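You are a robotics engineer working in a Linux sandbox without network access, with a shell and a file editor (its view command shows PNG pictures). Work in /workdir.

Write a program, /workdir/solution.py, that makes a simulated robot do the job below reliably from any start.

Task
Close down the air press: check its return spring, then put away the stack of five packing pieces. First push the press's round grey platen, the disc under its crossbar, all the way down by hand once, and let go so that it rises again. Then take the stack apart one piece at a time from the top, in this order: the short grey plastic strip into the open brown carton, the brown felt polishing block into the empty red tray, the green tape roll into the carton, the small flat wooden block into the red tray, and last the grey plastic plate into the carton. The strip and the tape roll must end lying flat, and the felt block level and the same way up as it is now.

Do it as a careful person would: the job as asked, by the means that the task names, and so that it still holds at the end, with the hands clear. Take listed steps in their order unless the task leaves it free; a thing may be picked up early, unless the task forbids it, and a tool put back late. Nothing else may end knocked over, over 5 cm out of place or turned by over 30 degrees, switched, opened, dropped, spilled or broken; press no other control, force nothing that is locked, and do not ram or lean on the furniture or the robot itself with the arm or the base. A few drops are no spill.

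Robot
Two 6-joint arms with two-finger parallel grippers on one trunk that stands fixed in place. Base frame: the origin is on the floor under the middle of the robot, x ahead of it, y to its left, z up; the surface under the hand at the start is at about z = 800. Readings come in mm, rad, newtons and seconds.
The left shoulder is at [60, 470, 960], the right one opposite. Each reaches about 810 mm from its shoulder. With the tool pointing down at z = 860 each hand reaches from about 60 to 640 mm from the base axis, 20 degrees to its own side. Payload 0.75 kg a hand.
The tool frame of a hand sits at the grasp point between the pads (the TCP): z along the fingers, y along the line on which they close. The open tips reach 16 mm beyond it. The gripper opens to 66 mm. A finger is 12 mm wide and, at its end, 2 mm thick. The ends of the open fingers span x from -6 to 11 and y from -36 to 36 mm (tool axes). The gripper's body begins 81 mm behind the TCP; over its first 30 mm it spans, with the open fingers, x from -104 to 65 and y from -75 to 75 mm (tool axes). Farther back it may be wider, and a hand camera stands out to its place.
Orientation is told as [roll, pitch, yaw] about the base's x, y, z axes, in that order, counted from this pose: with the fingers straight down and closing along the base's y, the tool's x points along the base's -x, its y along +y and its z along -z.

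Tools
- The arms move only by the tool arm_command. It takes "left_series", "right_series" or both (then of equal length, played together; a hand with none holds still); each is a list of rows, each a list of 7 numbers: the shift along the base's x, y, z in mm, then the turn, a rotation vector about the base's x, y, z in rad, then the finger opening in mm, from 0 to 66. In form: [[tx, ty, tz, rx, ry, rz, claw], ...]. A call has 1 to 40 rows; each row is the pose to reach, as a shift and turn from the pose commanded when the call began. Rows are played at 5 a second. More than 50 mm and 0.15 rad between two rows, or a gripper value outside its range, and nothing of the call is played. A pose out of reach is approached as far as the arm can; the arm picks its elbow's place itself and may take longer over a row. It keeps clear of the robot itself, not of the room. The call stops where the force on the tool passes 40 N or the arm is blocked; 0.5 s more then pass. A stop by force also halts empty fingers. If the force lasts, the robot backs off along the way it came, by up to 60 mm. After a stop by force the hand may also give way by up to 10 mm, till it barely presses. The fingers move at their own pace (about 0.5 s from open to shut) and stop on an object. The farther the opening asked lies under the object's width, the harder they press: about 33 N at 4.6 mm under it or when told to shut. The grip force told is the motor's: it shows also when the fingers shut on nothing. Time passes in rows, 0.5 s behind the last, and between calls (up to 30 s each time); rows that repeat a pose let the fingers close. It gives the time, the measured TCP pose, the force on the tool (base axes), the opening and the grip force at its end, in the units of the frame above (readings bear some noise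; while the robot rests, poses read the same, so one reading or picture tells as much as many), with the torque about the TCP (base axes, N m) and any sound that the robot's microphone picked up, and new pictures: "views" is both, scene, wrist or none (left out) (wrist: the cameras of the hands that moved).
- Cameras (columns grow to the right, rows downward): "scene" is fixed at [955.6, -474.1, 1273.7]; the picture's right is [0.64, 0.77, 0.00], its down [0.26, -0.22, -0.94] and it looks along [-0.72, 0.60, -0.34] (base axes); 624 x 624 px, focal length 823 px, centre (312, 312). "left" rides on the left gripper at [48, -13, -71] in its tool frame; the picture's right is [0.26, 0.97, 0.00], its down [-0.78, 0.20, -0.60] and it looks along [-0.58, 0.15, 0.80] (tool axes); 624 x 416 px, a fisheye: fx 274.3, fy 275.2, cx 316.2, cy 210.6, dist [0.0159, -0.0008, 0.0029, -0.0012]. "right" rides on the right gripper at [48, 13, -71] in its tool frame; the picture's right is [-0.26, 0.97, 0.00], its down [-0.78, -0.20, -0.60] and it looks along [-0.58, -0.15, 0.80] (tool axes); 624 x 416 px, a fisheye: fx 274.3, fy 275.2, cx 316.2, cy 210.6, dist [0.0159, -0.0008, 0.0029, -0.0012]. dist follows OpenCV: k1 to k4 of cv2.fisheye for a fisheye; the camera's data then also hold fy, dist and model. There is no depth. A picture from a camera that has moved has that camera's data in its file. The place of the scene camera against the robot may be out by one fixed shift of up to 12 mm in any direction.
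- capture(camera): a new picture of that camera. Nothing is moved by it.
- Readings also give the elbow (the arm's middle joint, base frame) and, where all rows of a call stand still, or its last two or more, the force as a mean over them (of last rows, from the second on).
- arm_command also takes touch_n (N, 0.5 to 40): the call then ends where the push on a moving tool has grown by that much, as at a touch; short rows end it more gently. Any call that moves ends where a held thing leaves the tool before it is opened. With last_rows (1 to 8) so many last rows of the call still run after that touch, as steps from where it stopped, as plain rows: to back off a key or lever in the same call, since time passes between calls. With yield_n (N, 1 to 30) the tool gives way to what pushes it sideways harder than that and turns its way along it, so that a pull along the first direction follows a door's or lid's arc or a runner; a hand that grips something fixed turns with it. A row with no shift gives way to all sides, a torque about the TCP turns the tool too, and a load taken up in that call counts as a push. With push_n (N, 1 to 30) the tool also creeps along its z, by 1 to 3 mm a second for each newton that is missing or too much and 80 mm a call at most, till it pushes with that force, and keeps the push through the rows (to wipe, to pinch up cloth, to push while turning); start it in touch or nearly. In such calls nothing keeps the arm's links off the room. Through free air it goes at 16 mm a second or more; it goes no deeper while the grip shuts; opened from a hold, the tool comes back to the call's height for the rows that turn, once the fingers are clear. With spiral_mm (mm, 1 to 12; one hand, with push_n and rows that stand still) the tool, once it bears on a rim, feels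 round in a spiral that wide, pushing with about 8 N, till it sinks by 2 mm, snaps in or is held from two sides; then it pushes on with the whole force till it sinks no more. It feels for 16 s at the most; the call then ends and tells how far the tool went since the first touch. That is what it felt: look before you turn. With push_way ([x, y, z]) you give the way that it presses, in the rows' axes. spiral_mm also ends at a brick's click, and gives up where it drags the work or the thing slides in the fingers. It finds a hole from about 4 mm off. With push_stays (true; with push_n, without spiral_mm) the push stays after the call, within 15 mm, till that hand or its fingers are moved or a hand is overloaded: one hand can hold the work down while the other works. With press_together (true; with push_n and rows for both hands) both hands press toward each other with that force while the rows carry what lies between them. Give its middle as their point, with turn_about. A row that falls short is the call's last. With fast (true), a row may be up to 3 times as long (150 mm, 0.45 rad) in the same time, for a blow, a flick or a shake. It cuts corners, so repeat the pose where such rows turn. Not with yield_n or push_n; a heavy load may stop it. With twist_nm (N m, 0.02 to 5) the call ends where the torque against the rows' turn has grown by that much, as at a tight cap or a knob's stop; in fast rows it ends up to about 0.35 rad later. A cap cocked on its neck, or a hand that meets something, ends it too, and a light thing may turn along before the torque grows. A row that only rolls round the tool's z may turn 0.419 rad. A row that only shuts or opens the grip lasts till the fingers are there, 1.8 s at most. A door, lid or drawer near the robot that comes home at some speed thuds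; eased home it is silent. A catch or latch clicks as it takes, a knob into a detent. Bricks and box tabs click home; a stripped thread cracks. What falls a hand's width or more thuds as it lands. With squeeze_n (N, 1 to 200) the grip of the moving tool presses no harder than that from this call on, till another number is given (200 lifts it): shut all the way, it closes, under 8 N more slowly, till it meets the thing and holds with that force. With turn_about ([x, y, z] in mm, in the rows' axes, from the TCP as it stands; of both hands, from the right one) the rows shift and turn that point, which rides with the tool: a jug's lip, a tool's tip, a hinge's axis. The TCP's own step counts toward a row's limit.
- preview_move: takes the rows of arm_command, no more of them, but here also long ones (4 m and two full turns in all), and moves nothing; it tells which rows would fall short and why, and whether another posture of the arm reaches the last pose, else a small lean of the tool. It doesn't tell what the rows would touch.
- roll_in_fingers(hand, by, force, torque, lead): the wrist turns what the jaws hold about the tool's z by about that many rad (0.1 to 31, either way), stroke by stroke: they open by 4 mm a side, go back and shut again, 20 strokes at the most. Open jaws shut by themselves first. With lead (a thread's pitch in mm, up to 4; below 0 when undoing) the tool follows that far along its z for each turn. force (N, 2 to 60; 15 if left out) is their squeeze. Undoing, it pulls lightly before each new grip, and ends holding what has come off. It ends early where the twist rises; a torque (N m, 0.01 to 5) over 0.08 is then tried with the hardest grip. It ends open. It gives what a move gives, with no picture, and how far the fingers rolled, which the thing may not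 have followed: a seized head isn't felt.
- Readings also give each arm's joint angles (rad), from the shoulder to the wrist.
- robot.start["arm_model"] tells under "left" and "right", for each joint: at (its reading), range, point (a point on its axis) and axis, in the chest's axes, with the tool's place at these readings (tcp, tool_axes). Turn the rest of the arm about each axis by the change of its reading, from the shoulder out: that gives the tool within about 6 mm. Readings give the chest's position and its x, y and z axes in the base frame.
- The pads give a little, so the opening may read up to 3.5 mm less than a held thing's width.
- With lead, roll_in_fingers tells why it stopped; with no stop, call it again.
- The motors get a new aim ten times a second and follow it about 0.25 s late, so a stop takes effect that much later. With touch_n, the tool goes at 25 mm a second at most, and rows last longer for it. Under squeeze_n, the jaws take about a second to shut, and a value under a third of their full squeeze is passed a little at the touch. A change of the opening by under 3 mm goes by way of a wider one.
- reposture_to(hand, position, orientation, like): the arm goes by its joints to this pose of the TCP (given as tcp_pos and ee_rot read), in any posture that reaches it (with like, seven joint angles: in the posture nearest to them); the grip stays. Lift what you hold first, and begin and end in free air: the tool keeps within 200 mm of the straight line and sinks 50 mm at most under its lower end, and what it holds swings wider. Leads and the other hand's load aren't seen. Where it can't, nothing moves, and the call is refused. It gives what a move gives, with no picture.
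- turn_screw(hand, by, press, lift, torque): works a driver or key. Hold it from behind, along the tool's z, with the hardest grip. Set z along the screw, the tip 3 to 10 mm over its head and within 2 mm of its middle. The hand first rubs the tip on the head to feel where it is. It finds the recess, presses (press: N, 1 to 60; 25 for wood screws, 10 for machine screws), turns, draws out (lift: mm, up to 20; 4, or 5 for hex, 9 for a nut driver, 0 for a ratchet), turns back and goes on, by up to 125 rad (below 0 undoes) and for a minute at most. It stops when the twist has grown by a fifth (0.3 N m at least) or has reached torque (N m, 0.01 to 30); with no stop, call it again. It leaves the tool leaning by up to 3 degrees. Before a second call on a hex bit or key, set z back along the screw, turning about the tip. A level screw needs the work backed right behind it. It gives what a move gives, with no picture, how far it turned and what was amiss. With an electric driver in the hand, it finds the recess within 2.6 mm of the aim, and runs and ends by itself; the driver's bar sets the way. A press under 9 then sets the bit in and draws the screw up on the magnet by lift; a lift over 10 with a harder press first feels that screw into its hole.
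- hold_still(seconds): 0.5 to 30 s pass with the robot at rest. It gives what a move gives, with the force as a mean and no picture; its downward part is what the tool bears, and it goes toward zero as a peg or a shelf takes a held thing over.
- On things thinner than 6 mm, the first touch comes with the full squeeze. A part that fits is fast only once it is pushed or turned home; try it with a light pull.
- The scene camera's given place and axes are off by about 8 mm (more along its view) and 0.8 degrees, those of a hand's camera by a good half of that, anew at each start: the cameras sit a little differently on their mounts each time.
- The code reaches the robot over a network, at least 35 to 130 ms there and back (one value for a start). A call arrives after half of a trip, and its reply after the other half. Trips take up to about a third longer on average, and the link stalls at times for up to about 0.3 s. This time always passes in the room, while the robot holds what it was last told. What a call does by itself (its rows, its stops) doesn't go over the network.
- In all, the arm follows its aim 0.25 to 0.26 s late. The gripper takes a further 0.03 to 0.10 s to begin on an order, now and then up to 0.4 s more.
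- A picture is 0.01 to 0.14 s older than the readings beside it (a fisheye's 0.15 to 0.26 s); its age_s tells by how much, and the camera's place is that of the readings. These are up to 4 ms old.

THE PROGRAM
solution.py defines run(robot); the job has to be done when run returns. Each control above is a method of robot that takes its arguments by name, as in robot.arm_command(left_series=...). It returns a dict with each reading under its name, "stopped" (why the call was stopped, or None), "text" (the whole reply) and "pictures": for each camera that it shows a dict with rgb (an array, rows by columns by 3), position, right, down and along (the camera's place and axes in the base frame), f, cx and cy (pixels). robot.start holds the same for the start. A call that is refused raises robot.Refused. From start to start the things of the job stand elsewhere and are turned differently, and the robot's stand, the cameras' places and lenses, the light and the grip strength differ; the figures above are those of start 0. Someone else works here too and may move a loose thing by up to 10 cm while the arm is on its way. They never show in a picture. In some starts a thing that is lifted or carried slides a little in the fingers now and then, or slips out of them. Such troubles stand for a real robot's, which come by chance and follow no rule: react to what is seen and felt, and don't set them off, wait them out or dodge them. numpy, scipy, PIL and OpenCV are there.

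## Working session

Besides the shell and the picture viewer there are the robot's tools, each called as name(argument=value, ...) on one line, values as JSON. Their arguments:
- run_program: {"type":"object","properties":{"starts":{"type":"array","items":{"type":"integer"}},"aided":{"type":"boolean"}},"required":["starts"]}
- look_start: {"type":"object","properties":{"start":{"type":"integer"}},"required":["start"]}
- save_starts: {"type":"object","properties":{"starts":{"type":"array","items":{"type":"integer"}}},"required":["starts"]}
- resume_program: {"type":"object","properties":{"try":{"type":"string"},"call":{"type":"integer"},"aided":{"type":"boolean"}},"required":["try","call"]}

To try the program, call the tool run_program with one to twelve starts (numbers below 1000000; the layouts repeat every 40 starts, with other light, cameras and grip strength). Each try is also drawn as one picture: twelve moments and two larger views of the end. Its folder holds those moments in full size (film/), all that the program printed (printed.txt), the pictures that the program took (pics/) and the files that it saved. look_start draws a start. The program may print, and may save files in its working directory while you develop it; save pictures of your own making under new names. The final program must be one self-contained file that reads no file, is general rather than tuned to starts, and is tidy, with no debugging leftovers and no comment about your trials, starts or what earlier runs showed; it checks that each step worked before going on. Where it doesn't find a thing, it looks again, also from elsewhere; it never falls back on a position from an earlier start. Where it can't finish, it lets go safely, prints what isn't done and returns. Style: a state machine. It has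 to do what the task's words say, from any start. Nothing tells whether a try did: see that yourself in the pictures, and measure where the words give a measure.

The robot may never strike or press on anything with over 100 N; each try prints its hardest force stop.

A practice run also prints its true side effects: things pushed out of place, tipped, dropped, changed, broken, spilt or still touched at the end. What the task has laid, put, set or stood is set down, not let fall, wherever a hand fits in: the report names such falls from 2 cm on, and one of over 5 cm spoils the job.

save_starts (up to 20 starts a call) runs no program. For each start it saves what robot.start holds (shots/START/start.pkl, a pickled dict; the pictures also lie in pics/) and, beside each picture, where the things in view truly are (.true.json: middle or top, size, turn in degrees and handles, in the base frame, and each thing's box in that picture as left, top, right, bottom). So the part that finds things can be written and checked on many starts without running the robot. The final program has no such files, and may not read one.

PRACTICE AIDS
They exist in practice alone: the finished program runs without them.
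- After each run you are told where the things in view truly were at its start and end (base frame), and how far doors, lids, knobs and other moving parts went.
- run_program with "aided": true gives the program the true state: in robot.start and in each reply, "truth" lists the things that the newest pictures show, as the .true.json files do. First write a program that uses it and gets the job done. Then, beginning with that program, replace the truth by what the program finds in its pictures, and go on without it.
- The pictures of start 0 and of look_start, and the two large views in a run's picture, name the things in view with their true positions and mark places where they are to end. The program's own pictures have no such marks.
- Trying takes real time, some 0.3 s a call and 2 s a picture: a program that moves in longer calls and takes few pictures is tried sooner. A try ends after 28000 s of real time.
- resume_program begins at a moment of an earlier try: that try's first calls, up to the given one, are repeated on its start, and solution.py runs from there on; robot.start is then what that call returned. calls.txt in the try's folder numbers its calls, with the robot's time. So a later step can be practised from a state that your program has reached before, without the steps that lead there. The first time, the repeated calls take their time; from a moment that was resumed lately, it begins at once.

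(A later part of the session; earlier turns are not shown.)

```bash
cd /workdir; ls; cat b.sh; wc -l src/*; cat src/a_geometry.py src/b_arm.py
```

```text
__pycache__
b.sh
notes.txt
pics
runs
shots
solution.py
src
start0
tmp
tools
#!/bin/sh
cd /workdir; cat src/[a-y]_*.py src/z_debug.py > solution.py; python -m py_compile solution.py
  270 src/a_geometry.py
  202 src/b_arm.py
  459 src/c_vision.py
  321 src/d_plan.py
  296 src/e_job.py
   57 src/z_debug.py
 1605 total
"""Close down the air press: push its platen down once, then put away the stack.

Lengths are in mm and angles in rad; a pose is a 4 x 4 matrix. One Kalman filter, fed with the
outlines that the hand cameras see, learns where the things are and how far each hand is off its
readings. The state machine at the end of the file (Job) acts on that estimate.
"""
import itertools
from contextlib import suppress
from functools import cache, partial, reduce

import cv2
import numpy as np
from numpy.linalg import inv, norm
from scipy.spatial import ConvexHull
from scipy.spatial.transform import Rotation

BENCH = 800.0       # height of the work surface
WIDE_OPEN = 66.0    # largest finger opening
TIP = np.array([4.3, 0.0, 16.3])    # middle of the fingertips, tool frame
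WALL = 2.5          # thickness of the containers' walls and floors
BAR_ANGLE = 0.681   # direction of the press's crossbar
PLATEN_RADIUS, PLATEN_TOP, PLATEN_STROKE = 32.5, 148.0, 70.0
HOSES = {"blue": [(-110, -20, 124), (-108, -100, 124), (-112, -125, 50)],       # in the press's frame
         "red": [(-14, 40, 278), (-20, 100, 262), (-21, 135, 230), (-21, 143, 60)]}
X, Y, Z = np.eye(3)
RANDOM = np.random.default_rng(0)


# ------------------------------------------------------------------ rigid motions

def frame(position=(0, 0, 0), rotation=np.eye(3)):
    """Pose, or array of poses, from positions and rotation matrices."""
    position = np.asarray(position, float)
    pose = np.zeros(np.broadcast_shapes(position.shape[:-1], rotation.shape[:-2]) + (4, 4))
    pose[..., :3, :3], pose[..., :3, 3], pose[..., 3, 3] = rotation, position, 1
    return pose


def turn(vector):
    """Rotation matrices of rotation vectors."""
    vector = np.array(vector, float)
    return Rotation.from_rotvec(vector.reshape(-1, 3)).as_matrix().reshape(vector.shape + (3,))


def about(axis, angle):
    return turn(np.multiply.outer(angle, axis))


def place(pose, points):
    """Points of a pose's own frame in the outer frame."""
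    if np.ndim(points) == 1:
        return pose[..., :3, :3] @ points + pose[..., :3, 3]
    return points @ pose[..., :3, :3].swapaxes(-1, -2) + pose[..., None, :3, 3]


def shifted(pose, shift):
    return frame(pose[..., :3, 3] + shift, pose[..., :3, :3])


def nudged(pose, twist):
    """The pose shifted by twist[:3] and turned about its own origin by twist[3:]."""
    return frame(pose[..., :3, 3] + twist[..., :3], turn(twist[..., 3:]) @ pose[..., :3, :3])


def twist_between(start, end):
    change = end[..., :3, :3] @ start[..., :3, :3].swapaxes(-1, -2)
    vector = Rotation.from_matrix(change.reshape(-1, 3, 3)).as_rotvec().reshape(change.shape[:-1])
    return np.concatenate([end[..., :3, 3] - start[..., :3, 3], vector], -1)


def heading(pose):
    return np.arctan2(pose[1, 0], pose[0, 0])


def unit(vector):
    return vector / (norm(vector, axis=-1, keepdims=True) + 1e-12)


def ramp(value, zero_at, one_at):
    return np.clip((value - zero_at) / (one_at - zero_at), 0, 1)


def grid(*axes):
    """Every combination of the given values, as one array per axis."""
    return [values.ravel() for values in np.meshgrid(*axes, indexing="ij")]


def circle(count):
    return np.arange(count) * 2 * np.pi / count


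def evolve(guesses, score, mutate, scales, keep, brood):
    """Random search that breeds from the best guesses at shrinking scales; gives the winner."""
    for scale in scales:
        best = guesses[np.argsort(-score(guesses, scale))[:keep]]
        guesses = np.concatenate([best, mutate(np.repeat(best, brood, 0), scale)])
    return guesses[np.argmax(score(guesses, scales[-1]))]


# ------------------------------------------------------------------ shapes

class Solid:
    """A convex body: its face planes and points spread along its edges."""

    def __init__(self, corners, colour=None, step=4.0, creased=False, skip=lambda point: False):
        self.corners, self.colour = np.array(corners, float), colour
        hull = ConvexHull(self.corners)
        self.planes = np.unique(hull.equations.round(6), axis=0)
        samples = []
        for face, neighbours in enumerate(hull.neighbors):
            for corner, other in enumerate(neighbours):
                first, second = hull.equations[[face, other], :3]
                if other < face or first @ second > 0.9999:
                    continue
                start, end = self.corners[np.delete(hull.simplices[face], corner)]
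                count = max(1, round(norm(end - start) / step))
                span = unit(np.cross(first, second)) * norm(end - start) / count
                samples += [(start + (end - start) * (i + 0.5) / count, span, first, second)
                            for i in range(count)]
        samples = [sample for sample in samples if not skip(sample[0])]
        self.points, self.spans, self.first, self.second = np.array(samples).swapaxes(0, 1)
        self.creases = creased & ((self.first * self.second).sum(1) < 0.5)

    def distance(self, points):
        """A lower bound of the distance of points from the body, negative inside."""
        return reduce(np.maximum, (points @ plane[:3] + plane[3] for plane in self.planes))

    def entry(self, eye, rays):
        """After how many times its length each ray from the eye enters the body (inf: never)."""
        slope = rays @ self.planes[:, :3].T
        crossing = -(eye @ self.planes[:, :3].T + self.planes[:, 3]) / np.where(slope == 0, 1e-12, slope)
        enter = np.where(slope < 0, crossing, 0).max(-1)
        return np.where(enter < np.where(slope >= 0, crossing, np.inf).min(-1), enter, np.inf)


def cuboid(xs, ys, zs):
    return np.array(list(itertools.product(xs, ys, zs)), float)


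def slab(length, width, *heights):
    return cuboid((-length / 2, length / 2), (-width / 2, width / 2), heights)


def drum(diameter, *heights, sides=36):
    angle, height = grid(circle(sides), heights)
    return np.c_[diameter / 2 * np.cos(angle), diameter / 2 * np.sin(angle), height]


def hose(radius, *course):
    """Corners of the straight pieces that stand for a hose."""
    knot = slab(2 * radius, 2 * radius, -radius, radius)
    return [np.vstack([knot + start, knot + end]) for start, end in itertools.pairwise(course)]


def finger(side, opening, back):
    """Corners of a finger from its tip to the tool's z = back; it tapers evenly."""
    length = TIP[2] - back
    root = cuboid((-0.8 - 0.353 * length, 9.4 + 0.201 * length), (0.088 * length, 0.455 * length), [back])
    corners = np.vstack([cuboid((-0.8, 9.4), (0, 0.4), [TIP[2]]), root])
    return (corners + Y * opening / 2) * (1, side, 1)


@cache
def hand_solids(arm_side, opening):
    """The two fingers, their carriages, the rail, the motor, the two cameras, the wrist and the crank."""
    parts = [finger(side, opening, -56) for side in (-1, 1)]
    parts += [(cuboid((-20, 16), (4, 27), (-80, -56)) + Y * opening / 2) * (1, side, 1) for side in (-1, 1)]
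    parts += [np.vstack([cuboid((-24, 16), (-75, 75), (-99, -81)), cuboid((-12, 5), (-72, 72), [-73]),
                         cuboid([19], (-45, 45), (-99, -73))]),
              cuboid((-36, 12), (-20, 20), (-165, -99)),
              slab(15, 17, -7.5, 7.5) @ about(Y, 0.63) + (53.5, -14.5 * arm_side, -78.5),
              cuboid((-22, 55), (-22, 22), (-12, 12)) @ about(Y, -0.44) + (-87, 0, -115),
              cuboid((-30, 30), (-30, 30), (-220, -140)),
              cuboid((0, 28), (-50, 50), (-99, -90))]
    return [Solid(corners, step=100) for corners in parts]


class Thing:
    """Something to be found: the solids that show in pictures, and those that are in the way."""

    def __init__(self, name, looks, body=None, masks=(), plainness=0.55):
        self.name, self.looks, self.body = name, looks, looks if body is None else body
        self.masks = masks      # solids of its own that can hide its outline
        self.plainness = plainness      # share of its outline that a search must find
        self.colour = looks[0].colour
        self.corners = np.vstack([solid.corners for solid in looks])
        self.size = np.ptp(self.corners, axis=0)
        self.grips = [(side * axis, np.zeros(3), width) for axis, width in zip((X, Y, Z), self.size)
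                      for side in (-1, 1) if width < WIDE_OPEN - 5]     # closing axis, middle, width
        self.rests = about(X, [0.0])    # the ways in which it can lie
        self.may_lean = False   # whether it may end up on top of others, not quite level
        self.pose = None        # in the base frame, or in the tool frame of the holder
        self.holder = None
        self.slots = None       # its place in the filter's state

    def top(self):
        return place(self.pose, self.corners)[:, 2].max()

    def bottom(self):
        return place(self.pose, self.corners)[:, 2].min()

    def holds(self, other):
        """Whether the middle of another thing lies inside this one's box."""
        return (abs(place(inv(self.pose), other.pose[:3, 3])) < self.size / 2).all()


def make_block(name, length, width, height, colour, may_lean=False):
    block = Thing(name, [Solid(slab(length, width, -height / 2, height / 2), colour)])
    block.may_lean = may_lean
    return block


def make_felt_block():
    sole = Solid(slab(60, 40, -16, -10), "pale")
    back = Solid(np.vstack([slab(59, 39, -10, 12.5), slab(57, 37, 15), slab(52, 32, 16)]), "brown")
    block = Thing("felt block", [back, sole], [Solid(slab(60, 40, -16, 16), "brown")], [sole, back])
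    block.rests = np.concatenate([about(X, circle(4)), about(Y, circle(4)[1::2])])
    return block


def make_tape_roll():
    roll = Thing("tape roll", [Solid(drum(62, -9.5, 9.5), "green")],
                 [Solid(drum(62.5, -9.5, 9.5, sides=18), "green")])
    roll.grips = [(side * axis, 25 * spoke, width) for spoke in drum(2, 0, sides=24)
                  for axis, width in ((spoke, 12), (Z, 19)) for side in (-1, 1)]
    return roll


def make_stack(pieces):
    """The pieces, top one first, as one thing, and the height of each one's middle in it."""
    thickness = np.array([piece.size[2] for piece in pieces])
    heights = thickness.sum() / 2 - np.cumsum(thickness) + thickness / 2
    looks = [Solid(solid.corners + height * Z, solid.colour, 8)
             for piece, height in zip(pieces, heights) for solid in piece.looks]
    looks.sort(key=lambda solid: solid.colour in ("grey", "pale"))      # a telling colour first
    return Thing("stack", looks, masks=looks), heights


def make_container(name, length, width, height, colour):
    half = height / 2
    shell = np.vstack([slab(length - 1.8, width - 1.8, -half), slab(length - 0.5, width - 0.5, half)])
    walls = [slab(WALL, width, -half, half) + side * X * (length - WALL) / 2 for side in (-1, 1)]
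    walls += [slab(length, WALL, -half, half) + side * Y * (width - WALL) / 2 for side in (-1, 1)]
    floor = Solid(slab(length, width, -half, WALL - half), colour, step=200)
    shell = Solid(shell, colour, 5, skip=lambda point: point[2] < 0 and abs(point[:2]).min() < 44)  # labels
    return Thing(name, [shell], [Solid(corners, colour, 6) for corners in walls] + [floor], plainness=0.75)


def make_fingers(opening):
    return Thing("fingers", [Solid(finger(side, opening, -32), "dark", 2, skip=lambda point: point[2] < -31)
                             for side in (-1, 1)])


def make_platen():
    return Thing("platen", [Solid(drum(2 * PLATEN_RADIUS, PLATEN_TOP - 14, PLATEN_TOP), None, creased=True)])


def make_press():
    """The press, about the point of the bench under its ram; its x points away from the operator."""
    bar = Solid(slab(227, 19, 152, 170.5) @ about(Z, BAR_ANGLE).T, None, 6)
    cylinder = Solid(drum(23, 170, 280, sides=16), None, 6)
    pipe = Solid(drum(9.3, 5, 130, sides=12) + (-110.8, 16.4, 0), None, 8)
    parts = [slab(28, 28, 0, 152) + side * np.array([81, 65, 0]) for side in (-1, 1)]
    parts += [slab(14, 14, 170, 178) + (-81, -65, 0), drum(26, 170, 297, sides=6)]
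    parts += [np.vstack([drum(11, 0, 132, sides=8), drum(7, 135.5, sides=8)]) + (-111, 16, 0)]
    parts += hose(5, (-111, 16, 124), *HOSES["blue"]) + hose(5, (0, 0, 278), *HOSES["red"])
    parts += [cuboid((-35, 90), (-160, 45), (0, 60)), cuboid((-165, -35), (-210, 31), (0, 55)),
              cuboid((-146, -15), (225, 450), (0, 48)), cuboid((-142, 60), (-300, -210), (0, 90)),
              cuboid((-190, -130), (-310, -255), (0, 700))]
    return Thing("press", [bar, cylinder, pipe], [bar] + [Solid(corners, step=8) for corners in parts], [bar], 0.68)


# ------------------------------------------------------------------ arms

class Setback(Exception):
    """A step did not work out."""


class Blocked(Setback):
    """A move was stopped before its end."""


class Arm:
    """One arm: its kinematics, its learnt errors and moves that make up for joint friction."""

    JOINTS = [0, 1, 3, 4, 5, 6]     # the readings that belong to real joints
    SAG = np.array([0, 14, 8, 0, 0, 0]) * 1e-3          # mean lag of a joint behind its aim
    STICTION = np.array([2, 17, 9, 3, 3, 1]) * 1e-3     # added lag against the way it moves
    STIFFNESS = np.array([100, 180, 215, 45, 60, 18]) * 1e3     # N mm per rad
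    OFFSET, PLAY, BASE, HAND, MOUNT = (slice(i, i + 6) for i in range(0, 30, 6))
    ERROR_SIGMA = np.array([0.02, 0.02, 0.02, 0.04, 0.04, 0.04,
                            0.0012, 0.0015, 0.0015, 0.003, 0.003, 0.003,
                            6, 6, 6, 0.007, 0.007, 0.007,
                            1, 1, 1, 0.008, 0.008, 0.008,
                            4, 4, 4, 0.009, 0.009, 0.009])

    def __init__(self, robot, name):
        self.robot, self.name = robot, name
        model = robot.start["arm_model"][name]
        points = np.array(model["point"])[self.JOINTS]
        self.limits = np.array(model["range"])[self.JOINTS]
        self.shoulder = points[1] + robot.start["chest position"]
        self.side = np.sign(self.shoulder[1])
        self.signs = np.where([1, 0, 0, 1, 0, 1], np.sign(model["axis"][0][2]), 1)
        self.upper, self.fore = norm(points[2] - points[1]), norm(points[4] - points[2])
        self.hand = norm(model["tcp"] - points[4])
        self.crook = np.arccos(unit(points[4] - points[2]) @ unit(points[2] - points[1]))
        self.crook = model["at"][3] - self.crook    # elbow reading at which the arm is straight
        self.errors, self.slots = np.zeros(30), None
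        self.read(robot.start)
        self.stiction, self.load, self.leanings = self.STICTION, 0, 0
        self.aim, self.claw = self.joints - self.lag(self.joints, 0), WIDE_OPEN
        self.calibrated = False
        picture = robot.start["pictures"][name]
        axes = Rotation.from_matrix(np.c_[picture["right"], picture["down"], picture["along"]])
        self.mount = inv(self.forward(self.joints)) @ frame(picture["position"], axes.as_matrix())
        self.lens = Lens(picture)
        self.last_look = self.joints

    def read(self, reply):
        self.joints = np.array(reply[self.name + "_joint angles"])[self.JOINTS]
        self.opening = reply[self.name + "_grip_width"]
        self.force = np.array(reply[self.name + "_ft_force"])

    def solids(self, opening):
        return hand_solids(self.side, round(opening))

    def forward(self, joints):
        """Tool pose of an ideal arm at these joint angles."""
        waist, shoulder, elbow, swivel, pitch, roll = np.moveaxis(joints * self.signs, -1, 0)
        upper = about(Z, waist) @ about(Y, shoulder + self.crook)
        fore = about(Z, waist) @ about(Y, shoulder + elbow)
        tool = fore @ about(Z, swivel) @ about(Y, pitch) @ about(Z, roll)
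        return frame(self.shoulder + (self.upper * upper + self.fore * fore + self.hand * tool) @ Z, tool)

    def reach(self, joints):
        """From the shoulder to the wrist."""
        return place(self.forward(joints), -self.hand * Z) - self.shoulder

    def base(self, errors):
        return nudged(frame(self.shoulder), errors[..., self.BASE]) @ frame(-self.shoulder)

    def tool(self, joints=None, errors=None):
        """Where the tool truly is at these readings, as far as the arm's errors are known."""
        joints = self.joints if joints is None else joints
        errors = self.errors if errors is None else errors
        ideal = self.forward(joints + errors[..., self.OFFSET] + errors[..., self.PLAY])
        return self.base(errors) @ ideal @ nudged(frame(), errors[..., self.HAND])

    def solve(self, pose, reserve=6):
        """Readings that bring the tool to a pose, or a reserve short of full reach; and the reach to spare."""
        ideal = inv(self.base(self.errors)) @ pose @ inv(nudged(frame(), self.errors[self.HAND]))
        x, y, z = np.moveaxis(place(ideal, -self.hand * Z) - self.shoulder, -1, 0)
        spare = self.upper + self.fore - 1 - np.sqrt(x * x + y * y + z * z)
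        stretch = self.upper + self.fore - 1 - np.clip(spare, reserve, 500)
        bend = np.arccos((stretch ** 2 - self.upper ** 2 - self.fore ** 2) / (2 * self.upper * self.fore))
        lean = np.arctan2(np.hypot(x, y), z) - np.arctan2(np.sin(bend), self.upper / self.fore + np.cos(bend))
        waist = np.arctan2(y, x)
        wrist = (about(Z, waist) @ about(Y, lean + bend)).swapaxes(-1, -2) @ ideal[..., :3, :3]
        joints = np.stack([waist, lean - self.crook, bend + self.crook,
                           np.arctan2(wrist[..., 1, 2], wrist[..., 0, 2]),
                           np.arccos(np.clip(wrist[..., 2, 2], -1, 1)),
                           np.arctan2(wrist[..., 2, 1], -wrist[..., 2, 0])], -1)
        joints = joints * self.signs - self.errors[self.OFFSET] - self.errors[self.PLAY]
        room = np.minimum(joints - self.limits[:, 0], self.limits[:, 1] - joints).min(-1)
        room = np.minimum(room, joints[..., 4] - 0.2)
        return joints, np.minimum(spare, 300 * (room - 0.04))

    def play(self, aims, claw=None, rest=1, **options):
        """Send joint aims as rows of arm_command."""
        claw = self.claw if claw is None else float(np.clip(claw, 0, WIDE_OPEN))
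        steps = [self.aim]
        for aim in aims:
            gap = twist_between(self.forward(steps[-1]), self.forward(aim))
            count = int(max(norm(gap[:3]) / 45, norm(gap[3:]) / 0.14)) + 1
            steps += list(np.linspace(steps[-1], aim, count + 1)[1:])
        claws = list(np.linspace(self.claw, claw, len(steps))[1:]) + [claw] * rest
        steps = steps[1:] + steps[-1:] * rest
        for first in range(0, len(steps), 40):
            part = slice(first, first + 40)
            rows = np.c_[twist_between(self.forward(self.aim), self.forward(np.array(steps[part]))), claws[part]]
            reply = self.robot.arm_command(**{self.name + "_series": rows.tolist()}, **options)
            self.read(reply)
            self.aim, self.claw = steps[part][-1], claws[part][-1]
            if reply["stopped"]:
                self.aim, self.load, self.leanings = self.joints, 0, 5
                raise Blocked(reply["stopped"])
            if "out of reach" in reply["text"]:
                self.aim = self.joints
                raise Blocked("the hand falls short of its aim")
        return reply

    def lag(self, joints, way):
        """How far the joints rest off their aims after moving a given way (-1 to 1 for each)."""
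        load = np.ones(6)
        load[1] = norm(self.reach(joints)[:2]) / 500
        return load * self.SAG - way * (0.4 + 0.6 * load) * self.stiction

    def follow(self, path, claw=None, retries=2):
        """Move along a path of readings, each aim led by the lag; the miss teaches the friction."""
        start, middle = self.joints, self.lag(self.joints, 0)
        way = way_before = np.clip((start - self.aim - middle) / (self.lag(start, 1) - middle), -1, 1)
        self.aim, self.leanings = start - self.lag(start, way), 0
        aims, anchor = [], start
        for joints in path:
            moving = abs(joints - anchor) > 0.0015
            way, anchor = np.where(moving, np.sign(joints - anchor), way), np.where(moving, joints, anchor)
            if not aims:
                aims.append(0.3 * self.aim + 0.7 * (start - self.lag(start, way)))
            aims.append(joints - self.lag(joints, way))
        try:
            self.play(aims, claw)
        except Blocked as stop:     # near full reach, friction alone can trip the force stop
            if not retries or self.joints[2] - self.crook > 0.9:
                raise
            return self.follow(path[np.argmin(norm(path - self.joints, axis=1)):], claw, retries - 1)
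        miss = self.joints - path[-1]
        overshoot = np.clip(miss * (way - way_before) / 2, -self.STICTION, self.STICTION)
        self.stiction = np.clip(self.stiction - 0.15 * overshoot, 0.3 * self.STICTION, 2 * self.STICTION)
        self.aim = self.aim + 0.6 * (abs(self.joints - start) > 0.003) * miss

    def strain(self, joints, point, force):
        """How far a force on a point of the tool holds the joints off their aims."""
        work = place(self.forward(joints + 1e-5 * np.eye(7, 6, -1)), point) @ force
        return (work[1:] - work[0]) / 1e-5 / self.STIFFNESS

    def lean(self, path, point, loads, sinks):
        """Move along a path of readings while a point of the tool bears the given upward forces."""
        def aim(joints, way, load, drag):
            return (joints - self.lag(joints, way * (1, 0, 0, 1, 1, 1)) - self.strain(joints, point, load * Z)
                    - self.strain(joints, -self.hand * Z, drag))

        self.leanings += 1      # the force read tells the aim: well along the arm, and on average in height
        felt = aim(self.joints, np.zeros(6), self.load, self.force - self.load * Z)
        stray, along = self.reach(felt) - self.reach(self.aim), unit(self.reach(self.aim))
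        stray = along * (along @ stray) + Z * stray[2] / min(self.leanings, 5)
        self.aim = self.solve(shifted(self.tool(self.aim), stray), reserve=0)[0]
        ways = (np.diff([self.joints, *path], axis=0) / 0.002).clip(-1, 1)
        drag = (4 if sinks else -8) * Z     # the friction of shoulder and elbow, as a force on the wrist
        self.play([aim(*row, drag) for row in zip(path, ways, loads)])
        self.load = loads[-1]

    def path_to(self, pose, step, joints=None):
        """Readings that take the tool along a straight line while the wrist joints turn evenly."""
        joints = self.joints if joints is None else joints
        start, end = self.tool(joints), self.solve(pose)[0]
        count = int(max(norm(pose[:3, 3] - start[:3, 3]), 250 * abs(end - joints).max()) / step) + 1
        share = np.linspace(0, 1, count + 1)[1:, None]
        share = (share + 0.5 - 0.5 * np.cos(np.pi * share)) / 2
        turning = self.tool(joints + share * (end - joints))
        path = self.solve(frame(start[:3, 3] + share * (pose - start)[:3, 3], turning[:, :3, :3]))[0]
        path = np.unwrap(np.vstack([joints, path]), axis=0)[1:]
        return np.clip(path, self.limits[:, 0] + 0.03, self.limits[:, 1] - 0.03)

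    def move(self, pose, step=25.0, within=None):
        """Go to a pose at about `step` mm a row; with `within`, correct till it is that near."""
        self.follow(self.path_to(pose, step))
        for _ in range(5 if within else 0):
            if norm(place(self.tool(), TIP) - place(pose, TIP)) < within:
                break
            self.follow(self.path_to(pose, step))

    def grip(self, opening, rows=1):
        try:
            self.play([self.aim] * rows, opening, rest=2)
        except Blocked:     # the hand bears on something: ease it first
            self.move(shifted(self.tool(), 2 * Z))
            self.play([self.aim] * rows, opening, rest=2)

    def photograph(self):
        reply = self.play([self.aim], views="wrist")
        return View(self, reply["pictures"][self.name]["rgb"])
```

```bash
cd /workdir; cat src/d_plan.py
```

```text
# ------------------------------------------------------------------ planning

DOWN = np.diag([-1.0, 1.0, -1.0])   # the tool pointing down, its camera looking ahead
ROOMY = 30.0                        # gaps wider than this are all alike
SAFE = 14.0                         # the gap to keep on the way


def pointing(yaw, tilt, bearing):
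    """Tool rotation: turned by yaw about the vertical, then its tips swung out toward a bearing."""
    return about(Z, bearing) @ about(Y, -tilt) @ about(Z, yaw - bearing) @ DOWN


def least(*values):
    """A smooth minimum, so that the second worst of several margins counts as well."""
    return -1.5 * np.logaddexp.reduce(-np.array(np.broadcast_arrays(*values)) / 1.5)


def clearance(solids, poses, obstacles, level=BENCH):
    """For each pose of the moving solids: the least gap to all that stands higher than a level."""
    shape, poses = poses.shape[:-2], poses.reshape(-1, 4, 4)
    corners = place(poses, np.vstack([solid.corners for solid in solids]))
    low, high = corners.min((0, 1)) - ROOMY, corners.max((0, 1)) + ROOMY
    height = corners[..., 2].min(1) - level
    gap, edges = np.where(height < -1, height, ROOMY), [np.zeros((1, 3))]
    for thing in obstacles:
        for solid in thing.body:
            extent = place(thing.pose, solid.corners)
            if (extent.max(0) > low).all() and (extent.min(0) < high).all() and extent[:, 2].max() > level + 2:
                gap = np.minimum(gap, solid.distance(place(inv(thing.pose), corners)).min(1))
                points = place(thing.pose, solid.points)
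                edges.append(points[((points > low) & (points < high)).all(1)])
    for part in np.array_split(np.arange(len(poses)), len(poses) // 100 + 1):
        points = place(inv(poses[part]), np.vstack(edges))
        gap[part] = np.min([gap[part]] + [solid.distance(points).min(1) for solid in solids], axis=0)
    return gap.reshape(shape)


def plan_route(arm, goal, solids, obstacles):
    """Joint path to a pose: up, across at the lowest height that clears the obstacles, and down."""
    ends = np.array([arm.tool(), goal])
    at_ends = np.minimum(SAFE, clearance(solids, ends, obstacles) - 1)
    routes = []
    for height in ends[:, 2, 3].max() + np.arange(0, 300, 15):
        raised = arm.tool(arm.solve(shifted(ends, np.outer(height - ends[:, 2, 3], Z)), reserve=30)[0])
        rises, sinks = height - ends[:, 2, 3] > 3
        legs = [(raised[0], at_ends[0])] * int(rises) + [(raised[1] if sinks else goal, SAFE)]
        path, shortfall = arm.joints[None], 0
        for pose, wanted in legs + [(goal, at_ends[1])] * int(sinks):
            leg = arm.path_to(pose, 22, path[-1])
            path = np.vstack([path, leg])
            shortfall += max(wanted - clearance(solids, arm.tool(leg), obstacles).min(), 0)
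        routes.append((shortfall + 0.02 * height, path[1:]))
        if not shortfall:
            break
    return min(routes, key=lambda route: route[0])[1]


class Push:
    """A way to push the platen with one finger of the open hand, clear of the rest of the press.

    This near to full reach, the friction of a sinking arm reads as a force that, on top of the
    spring's, trips the force stop. So the push is made in strokes of the waist and the wrist, and
    the arm sinks between them, while the finger merely holds the platen. The numbers of a push are
    the finger's side and its spot on the platen (along and across the crossbar); at a stroke's end,
    the hand's swing about the line from the shoulder and its roll; how much more it is rolled at a
    stroke's start; and the elbow's bend at the end.
    """

    SPREAD = np.array([0, 3, 2, 0.15, 0.2, 0.2, 0.08])
    LEAST_BEND, LEAST_SWING, LEAST_RIM = 0.25, 0.4, 4.5
    TOUCH = PLATEN_TOP + 3.5    # height of the fingertip's middle when it meets the platen
    STROKE = 40.0   # the length of a stroke
    GIVE = 8.0      # by about so much the arm gives way under the spring in the last stroke
    PACE = 8.0      # mm of a stroke in one row
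    FLEX = 0.16     # by so much the arm stretches per mm of a stroke, so that the elbow's friction helps
    LIFT = 0.05
    CHECKS = np.array([[-35, -15, 0, 19, 38, 36, 44, 53, 62, PLATEN_STROKE],    # depths on the way down,
                       [1, 1, 1, 0.5, 0, 1, 0.68, 0.42, 0.2, 0]])       # and the share of a stroke to go

    def __init__(self, arm, press, side):
        self.arm, self.press = arm, press
        self.boost = 0.0    # force that the spring has been found to need beyond the usual
        guesses = grid([side], [0], [23], np.arange(-1.6, 1.6, 0.15), circle(24) - np.pi, [0], [0.45, 0.7])
        self.refine(np.stack(guesses, 1), np.geomspace(1, 0.15, 14))

    def refine(self, guesses, scales):
        def mutate(numbers, scale):
            return numbers + scale * self.SPREAD * RANDOM.normal(size=numbers.shape)

        self.numbers = evolve(guesses, lambda numbers, _: self.rate(numbers), mutate, scales, 12, 12)
        self.merit = self.rate(self.numbers[None])[0]

    def update(self):
        """Adapt the push to what has been seen."""
        self.refine(self.numbers[None], np.geomspace(0.4, 0.1, 12))

    def stand_off(self, distance):
        return self.poses([-35], self.STROKE)[0] @ frame(-distance * Z)

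    def poses(self, depths, to_go=0, numbers=None):
        """Tool poses at these depths (below 0: over the platen) with so much of a stroke to go."""
        numbers = self.numbers if numbers is None else numbers
        side, along, across, swing, roll, more_roll, bend = numbers.T[..., None]
        arm, (depths, to_go) = self.arm, np.broadcast_arrays(depths, to_go)
        lever = place(nudged(frame(), arm.errors[Arm.HAND]), self.fingertip(side)) + arm.hand * Z
        lever = lever @ turn(arm.errors[Arm.HAND][3:])

        def triangle(depth, stretch):
            """Shoulder, wrist and fingertip; the wrist's height is middle + radius * cos(swing)."""
            spot = np.broadcast_arrays(along, across - 0.4 * (depth + 12).clip(max=0), self.TOUCH - depth)
            spot = place(self.press.pose, np.stack(spot, -1) @ about(Z, BAR_ANGLE).T)
            x, y, z = np.moveaxis(spot - place(arm.base(arm.errors), arm.shoulder), -1, 0)
            span, length = np.sqrt(x * x + y * y + z * z), norm(lever, axis=-1)
            slope = np.arccos(z / span)
            kink = np.arccos(np.clip((span ** 2 + length ** 2 - stretch ** 2) / (2 * span * length), -1, 0.999))
            return (frame(spot, about(Z, np.arctan2(y, x)) @ about(Y, slope)), kink,
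                    z - length * np.cos(slope) * np.cos(kink), length * np.sin(slope) * np.sin(kink))

        stretch = (arm.upper + arm.fore) * np.cos(bend / 2)
        *_, middle, radius = triangle(depths + to_go, stretch)
        stretch = stretch - self.FLEX * to_go
        more_bend = 2 * np.arccos(stretch / (arm.upper + arm.fore)) - bend
        wrist = middle + radius * np.cos(swing) - arm.fore * more_bend - self.LIFT * to_go
        tip, kink, middle, radius = triangle(depths, stretch)
        swing = np.sign(swing) * np.arccos(np.clip((wrist - middle) / radius, -1, 1))
        rotation = about(Z, swing) @ about(Y, kink) @ about(Z, roll + more_roll * to_go / self.STROKE)
        return tip @ frame(0 * Z, rotation @ turn(np.cross(unit(lever), Z))) @ frame(-self.fingertip(side))

    @staticmethod
    def fingertip(side, opening=WIDE_OPEN):
        return TIP + np.multiply.outer(side, Y * opening / 2)

    def rate(self, numbers):
        poses = self.poses(self.CHECKS[0], self.CHECKS[1] * self.STROKE, numbers)
        hand = self.arm.solids(WIDE_OPEN)
        fingers, body = (clearance(part, poses, [self.press], BENCH + 62).min(1) for part in (hand[:2], hand[2:]))
        rim = PLATEN_RADIUS - norm(numbers[:, 1:3] - (2, 0), axis=1)
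        spare, slack = self.arm.solve(poses)[1].min(1), numbers[:, 6] - self.LEAST_BEND
        shortfall = np.minimum([spare, rim - self.LEAST_RIM, 100 * slack, 30 * (abs(numbers[:, 3]) - self.LEAST_SWING)], 0).sum(0)
        sweep = norm(twist_between(poses[:, 2], poses[:, -1])[:, 3:], axis=1)
        return least(1.6 * fingers, body, 1.2 * rim, 3 + 20 * slack) + 2 * shortfall - 3 * sweep

    def spot(self):
        """Where the finger is, in the press's frame."""
        return place(inv(self.press.pose) @ self.arm.tool(), self.fingertip(self.numbers[0], self.arm.opening))

    def depth(self):
        """How far the finger has the platen pushed in."""
        return self.TOUCH - self.spot()[2]

    def is_bearing(self):
        """Whether the finger is over the platen and bears a load."""
        reach = unit(self.arm.reach(self.arm.joints))
        return (self.arm.force @ unit(Z - reach[2] * reach) > 12 and self.depth() < PLATEN_STROKE + 7
                and norm(self.spot()[:2]) < PLATEN_RADIUS + 6)

    def withdraw(self):
        """Let the platen up gently and lift the finger off it."""
        for _ in range(3):
            with suppress(Blocked):
                if self.depth() > 15:
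                    self.glide(-5, self.STROKE)
                if self.depth() < 15:
                    return self.glide(-35, self.STROKE)
        raise Blocked("the finger does not come off the platen")

    def glide(self, depth, to_go):
        """Move to a pose of the push without pushing on; a platen that is in follows the finger."""
        now, options = self.depth(), np.arange(self.STROKE + 1)
        wound = options[np.argmin(norm(self.arm.solve(self.poses(now, options))[0] - self.arm.joints, axis=1))]
        rows = int(max(abs(depth - now), abs(to_go - wound)) / 7) + 1
        depths, to_go = np.linspace((now, wound), (depth, to_go), rows + 1)[1:].T
        self.bear(depths, to_go, (depths > -0.1) * (9 + 0.13 * depths), sinks=depth + to_go[-1] > now + wound - 10)

    def stroke(self):
        """Wind the arm up with the finger on the platen, then push on as far as one stroke goes."""
        start = np.clip(self.depth() + 2, 0, PLATEN_STROKE - 26)
        end = min(start + self.STROKE, PLATEN_STROKE + self.GIVE)
        self.glide(start, end - start)
        depths = np.linspace(start, end, round((end - start) / self.PACE) + 1)[1:]
        self.bear(depths, end - depths, 24 + self.boost + 0.09 * depths)
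        self.boost = np.clip(self.boost + 0.3 * (min(end - 2, PLATEN_STROKE + 2) - self.depth()), -1, 4)

    def bear(self, depths, to_go, forces, sinks=False):
        path = self.arm.solve(self.poses(depths, to_go), reserve=2)[0]
        self.arm.lean(path, self.fingertip(self.numbers[0]), forces, sinks)


def grasps(piece, width):
    """Tool poses, in the piece's frame, that take it from above where it has this width."""
    poses = [np.zeros((0, 4, 4))]
    pitch = np.linspace(-0.9, 0.9, 13)
    for axis, middle, span in piece.grips:
        down = -piece.pose[2, :3]
        if span == width and abs(axis @ down) < 0.7:
            down = unit(down - axis * (axis @ down))
            thickness = np.ptp(piece.corners @ down)
            depth = np.minimum(thickness / 2 - min(0.2 * thickness, 4) - 5 * abs(np.sin(pitch)), 8)
            poses.append(frame(middle, np.c_[np.cross(axis, down), axis, down] @ about(Y, pitch))
                         @ frame(np.outer(depth / np.cos(pitch), Z) - TIP))
    return np.concatenate(poses)


class Transfer:
    """A way for one arm to take a piece and to lay it in a container, right way up.

    Its numbers are the index of the grasp, and the piece's x, y and yaw in the container.
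    """

    SPREAD = np.array([0.7, 8, 8, 0.3])
    APPROACH_GAP, RELEASE_GAP = 16.0, 9.0     # by so much the fingers are wider than the piece

    def __init__(self, world, arm, width, piece, container, follower):
        self.world, self.arm, self.width = world, arm, width
        self.piece, self.container, self.follower = piece, container, follower
        self.opening = min(width + self.APPROACH_GAP, WIDE_OPEN)
        self.grasps, self.merit, self.origin = grasps(piece, width), -np.inf, piece.pose
        self.grasps = self.grasps[self.strain(piece.pose @ self.grasps) < 10] if len(self.grasps) else []
        if len(self.grasps):
            poses = piece.pose @ self.grasps
            gaps = clearance(arm.solids(self.opening), poses, self.obstacles(), piece.bottom())
            self.costs = self.strain(poses) + np.maximum(5 - gaps, 0) + 2 * np.arccos(-poses[:, 2, 2].clip(-1, 1))
            self.choose_spot()

    def obstacles(self):
        return [thing for thing in self.world.standing() if thing is not self.piece]

    def contents(self):
        return [thing for thing in self.world.contents(self.container) if thing is not self.piece]

    def strain(self, poses):
        """What it costs to work at, and over, poses that are near the limits of the arm."""
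        spare = np.minimum(*self.arm.solve(np.array([poses, shifted(poses, 55 * Z)]))[1])
        return 0.1 * np.maximum(40 - spare, 0) + np.maximum(12 - spare, 0)

    def choose_spot(self):
        """Search the whole container: its floor or, failing that, the top of what it holds."""
        for self.on_top in (False, True):
            limits = np.r_[len(self.grasps) / 2, self.container.size[:2] / 2 - 30, np.pi]
            guesses = RANDOM.uniform(-limits, limits, (1500, 4)) + (limits[0] - 0.5, 0, 0, 0)
            self.refine(guesses, np.geomspace(1, 0.1, 9), 30)
            if self.gaps(self.numbers[None])[0].min() > 1 or not (self.contents() and self.piece.may_lean):
                break

    def update(self):
        """Adapt the spot to how the piece really sits in the hand, and to what has been seen."""
        self.grasps, self.costs = inv(self.piece.pose)[None], np.zeros(1)
        merit = self.merit
        self.refine(self.numbers[None], np.geomspace(0.4, 0.05, 6), 8)
        if self.merit < min(merit - 1, 1):
            self.choose_spot()

    def refine(self, guesses, scales, keep):
        def mutate(numbers, scale):
            return numbers + scale * self.SPREAD * RANDOM.normal(size=numbers.shape)

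        self.numbers = evolve(guesses, lambda numbers, _: self.rate(numbers), mutate, scales, keep, 7)
        self.merit = self.rate(self.numbers[None])[0]

    def level(self):
        """The height at which the piece comes to rest."""
        return max([self.container.bottom() + 3] + [thing.top() for thing in self.contents() if self.on_top])

    def chosen(self, numbers):
        return np.rint(numbers[..., 0]).astype(int).clip(0, len(self.grasps) - 1)

    def spots(self, numbers):
        middles = place(self.container.pose, numbers[..., 1:] * (1, 1, 0))
        middles[..., 2] = self.level() + self.piece.size[2] / 2
        return frame(middles, about(Z, numbers[..., 3] + heading(self.container.pose)))

    def wall_gap(self, spots):
        corners = place(inv(self.container.pose) @ spots, self.piece.corners)
        return (self.container.size / 2 - WALL - abs(corners))[..., :2].min((1, 2))

    def gaps(self, numbers):
        """The gaps around the piece and around the hand that lets go of it."""
        spots = self.spots(numbers)
        hand = self.arm.solids(min(self.width + self.RELEASE_GAP, WIDE_OPEN))
        return (np.minimum(self.wall_gap(spots), clearance(self.piece.body, spots, self.contents(), self.level())),
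                clearance(hand, spots @ self.grasps[self.chosen(numbers)], self.obstacles(), self.level()))

    def rate(self, numbers):
        spots, chosen, contents = self.spots(numbers), self.chosen(numbers), self.contents()
        margin = ROOMY
        if self.on_top and contents:    # near the middle of what is to carry it
            middle = np.average([thing.pose[:2, 3] for thing in contents], 0, [thing.size.prod() for thing in contents])
            margin = 12 - 0.5 * norm(spots[:, :2, 3] - middle, axis=1)
        elif self.follower and not contents:    # leave a corner free for the piece that follows
            radius, *corner = grid(np.arange(25, 50, 1.5), (-1, 1), (-1, 1), [0])
            centres = np.stack(corner, 1) * (self.container.size / 2 - 2.5 - radius[:, None])
            centres = place(inv(spots) @ self.container.pose, centres) * (1, 1, 0)
            margin = np.minimum(self.piece.body[0].distance(centres), radius).max(1)
            margin -= norm(self.follower.corners[:, :2], axis=1).max()
        return least(*self.gaps(numbers), margin, 10) - self.costs[chosen] - self.strain(spots @ self.grasps[chosen])

    def grasp_pose(self):
        return self.piece.pose @ self.grasps[self.chosen(self.numbers)]

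    def release_pose(self):
        return self.spots(self.numbers) @ self.grasps[self.chosen(self.numbers)]

    def rim_pose(self):
        """Over the spot, with the piece's underside just below the container's rim."""
        return shifted(self.release_pose(), max(self.container.top() - 6 - self.level(), 7) * Z)

    def entry_pose(self):
        """As far beside the rim pose as gives the most room for passing the rim."""
        shifts = np.stack(grid(*[np.linspace(-10, 10, 9)] * 2, [0]), 1)
        poses = shifted(self.rim_pose(), shifts)
        gaps = least(clearance(self.arm.solids(self.width), poses, self.obstacles()),
                     self.wall_gap(poses @ self.piece.pose), SAFE)
        return poses[np.argmax(gaps - 0.2 * norm(shifts, axis=1))]

    def hover_pose(self):
        return shifted(self.entry_pose(), (SAFE + 9) * Z)

    def is_gripped(self):
        return -5 < self.arm.opening - self.width < 7
```

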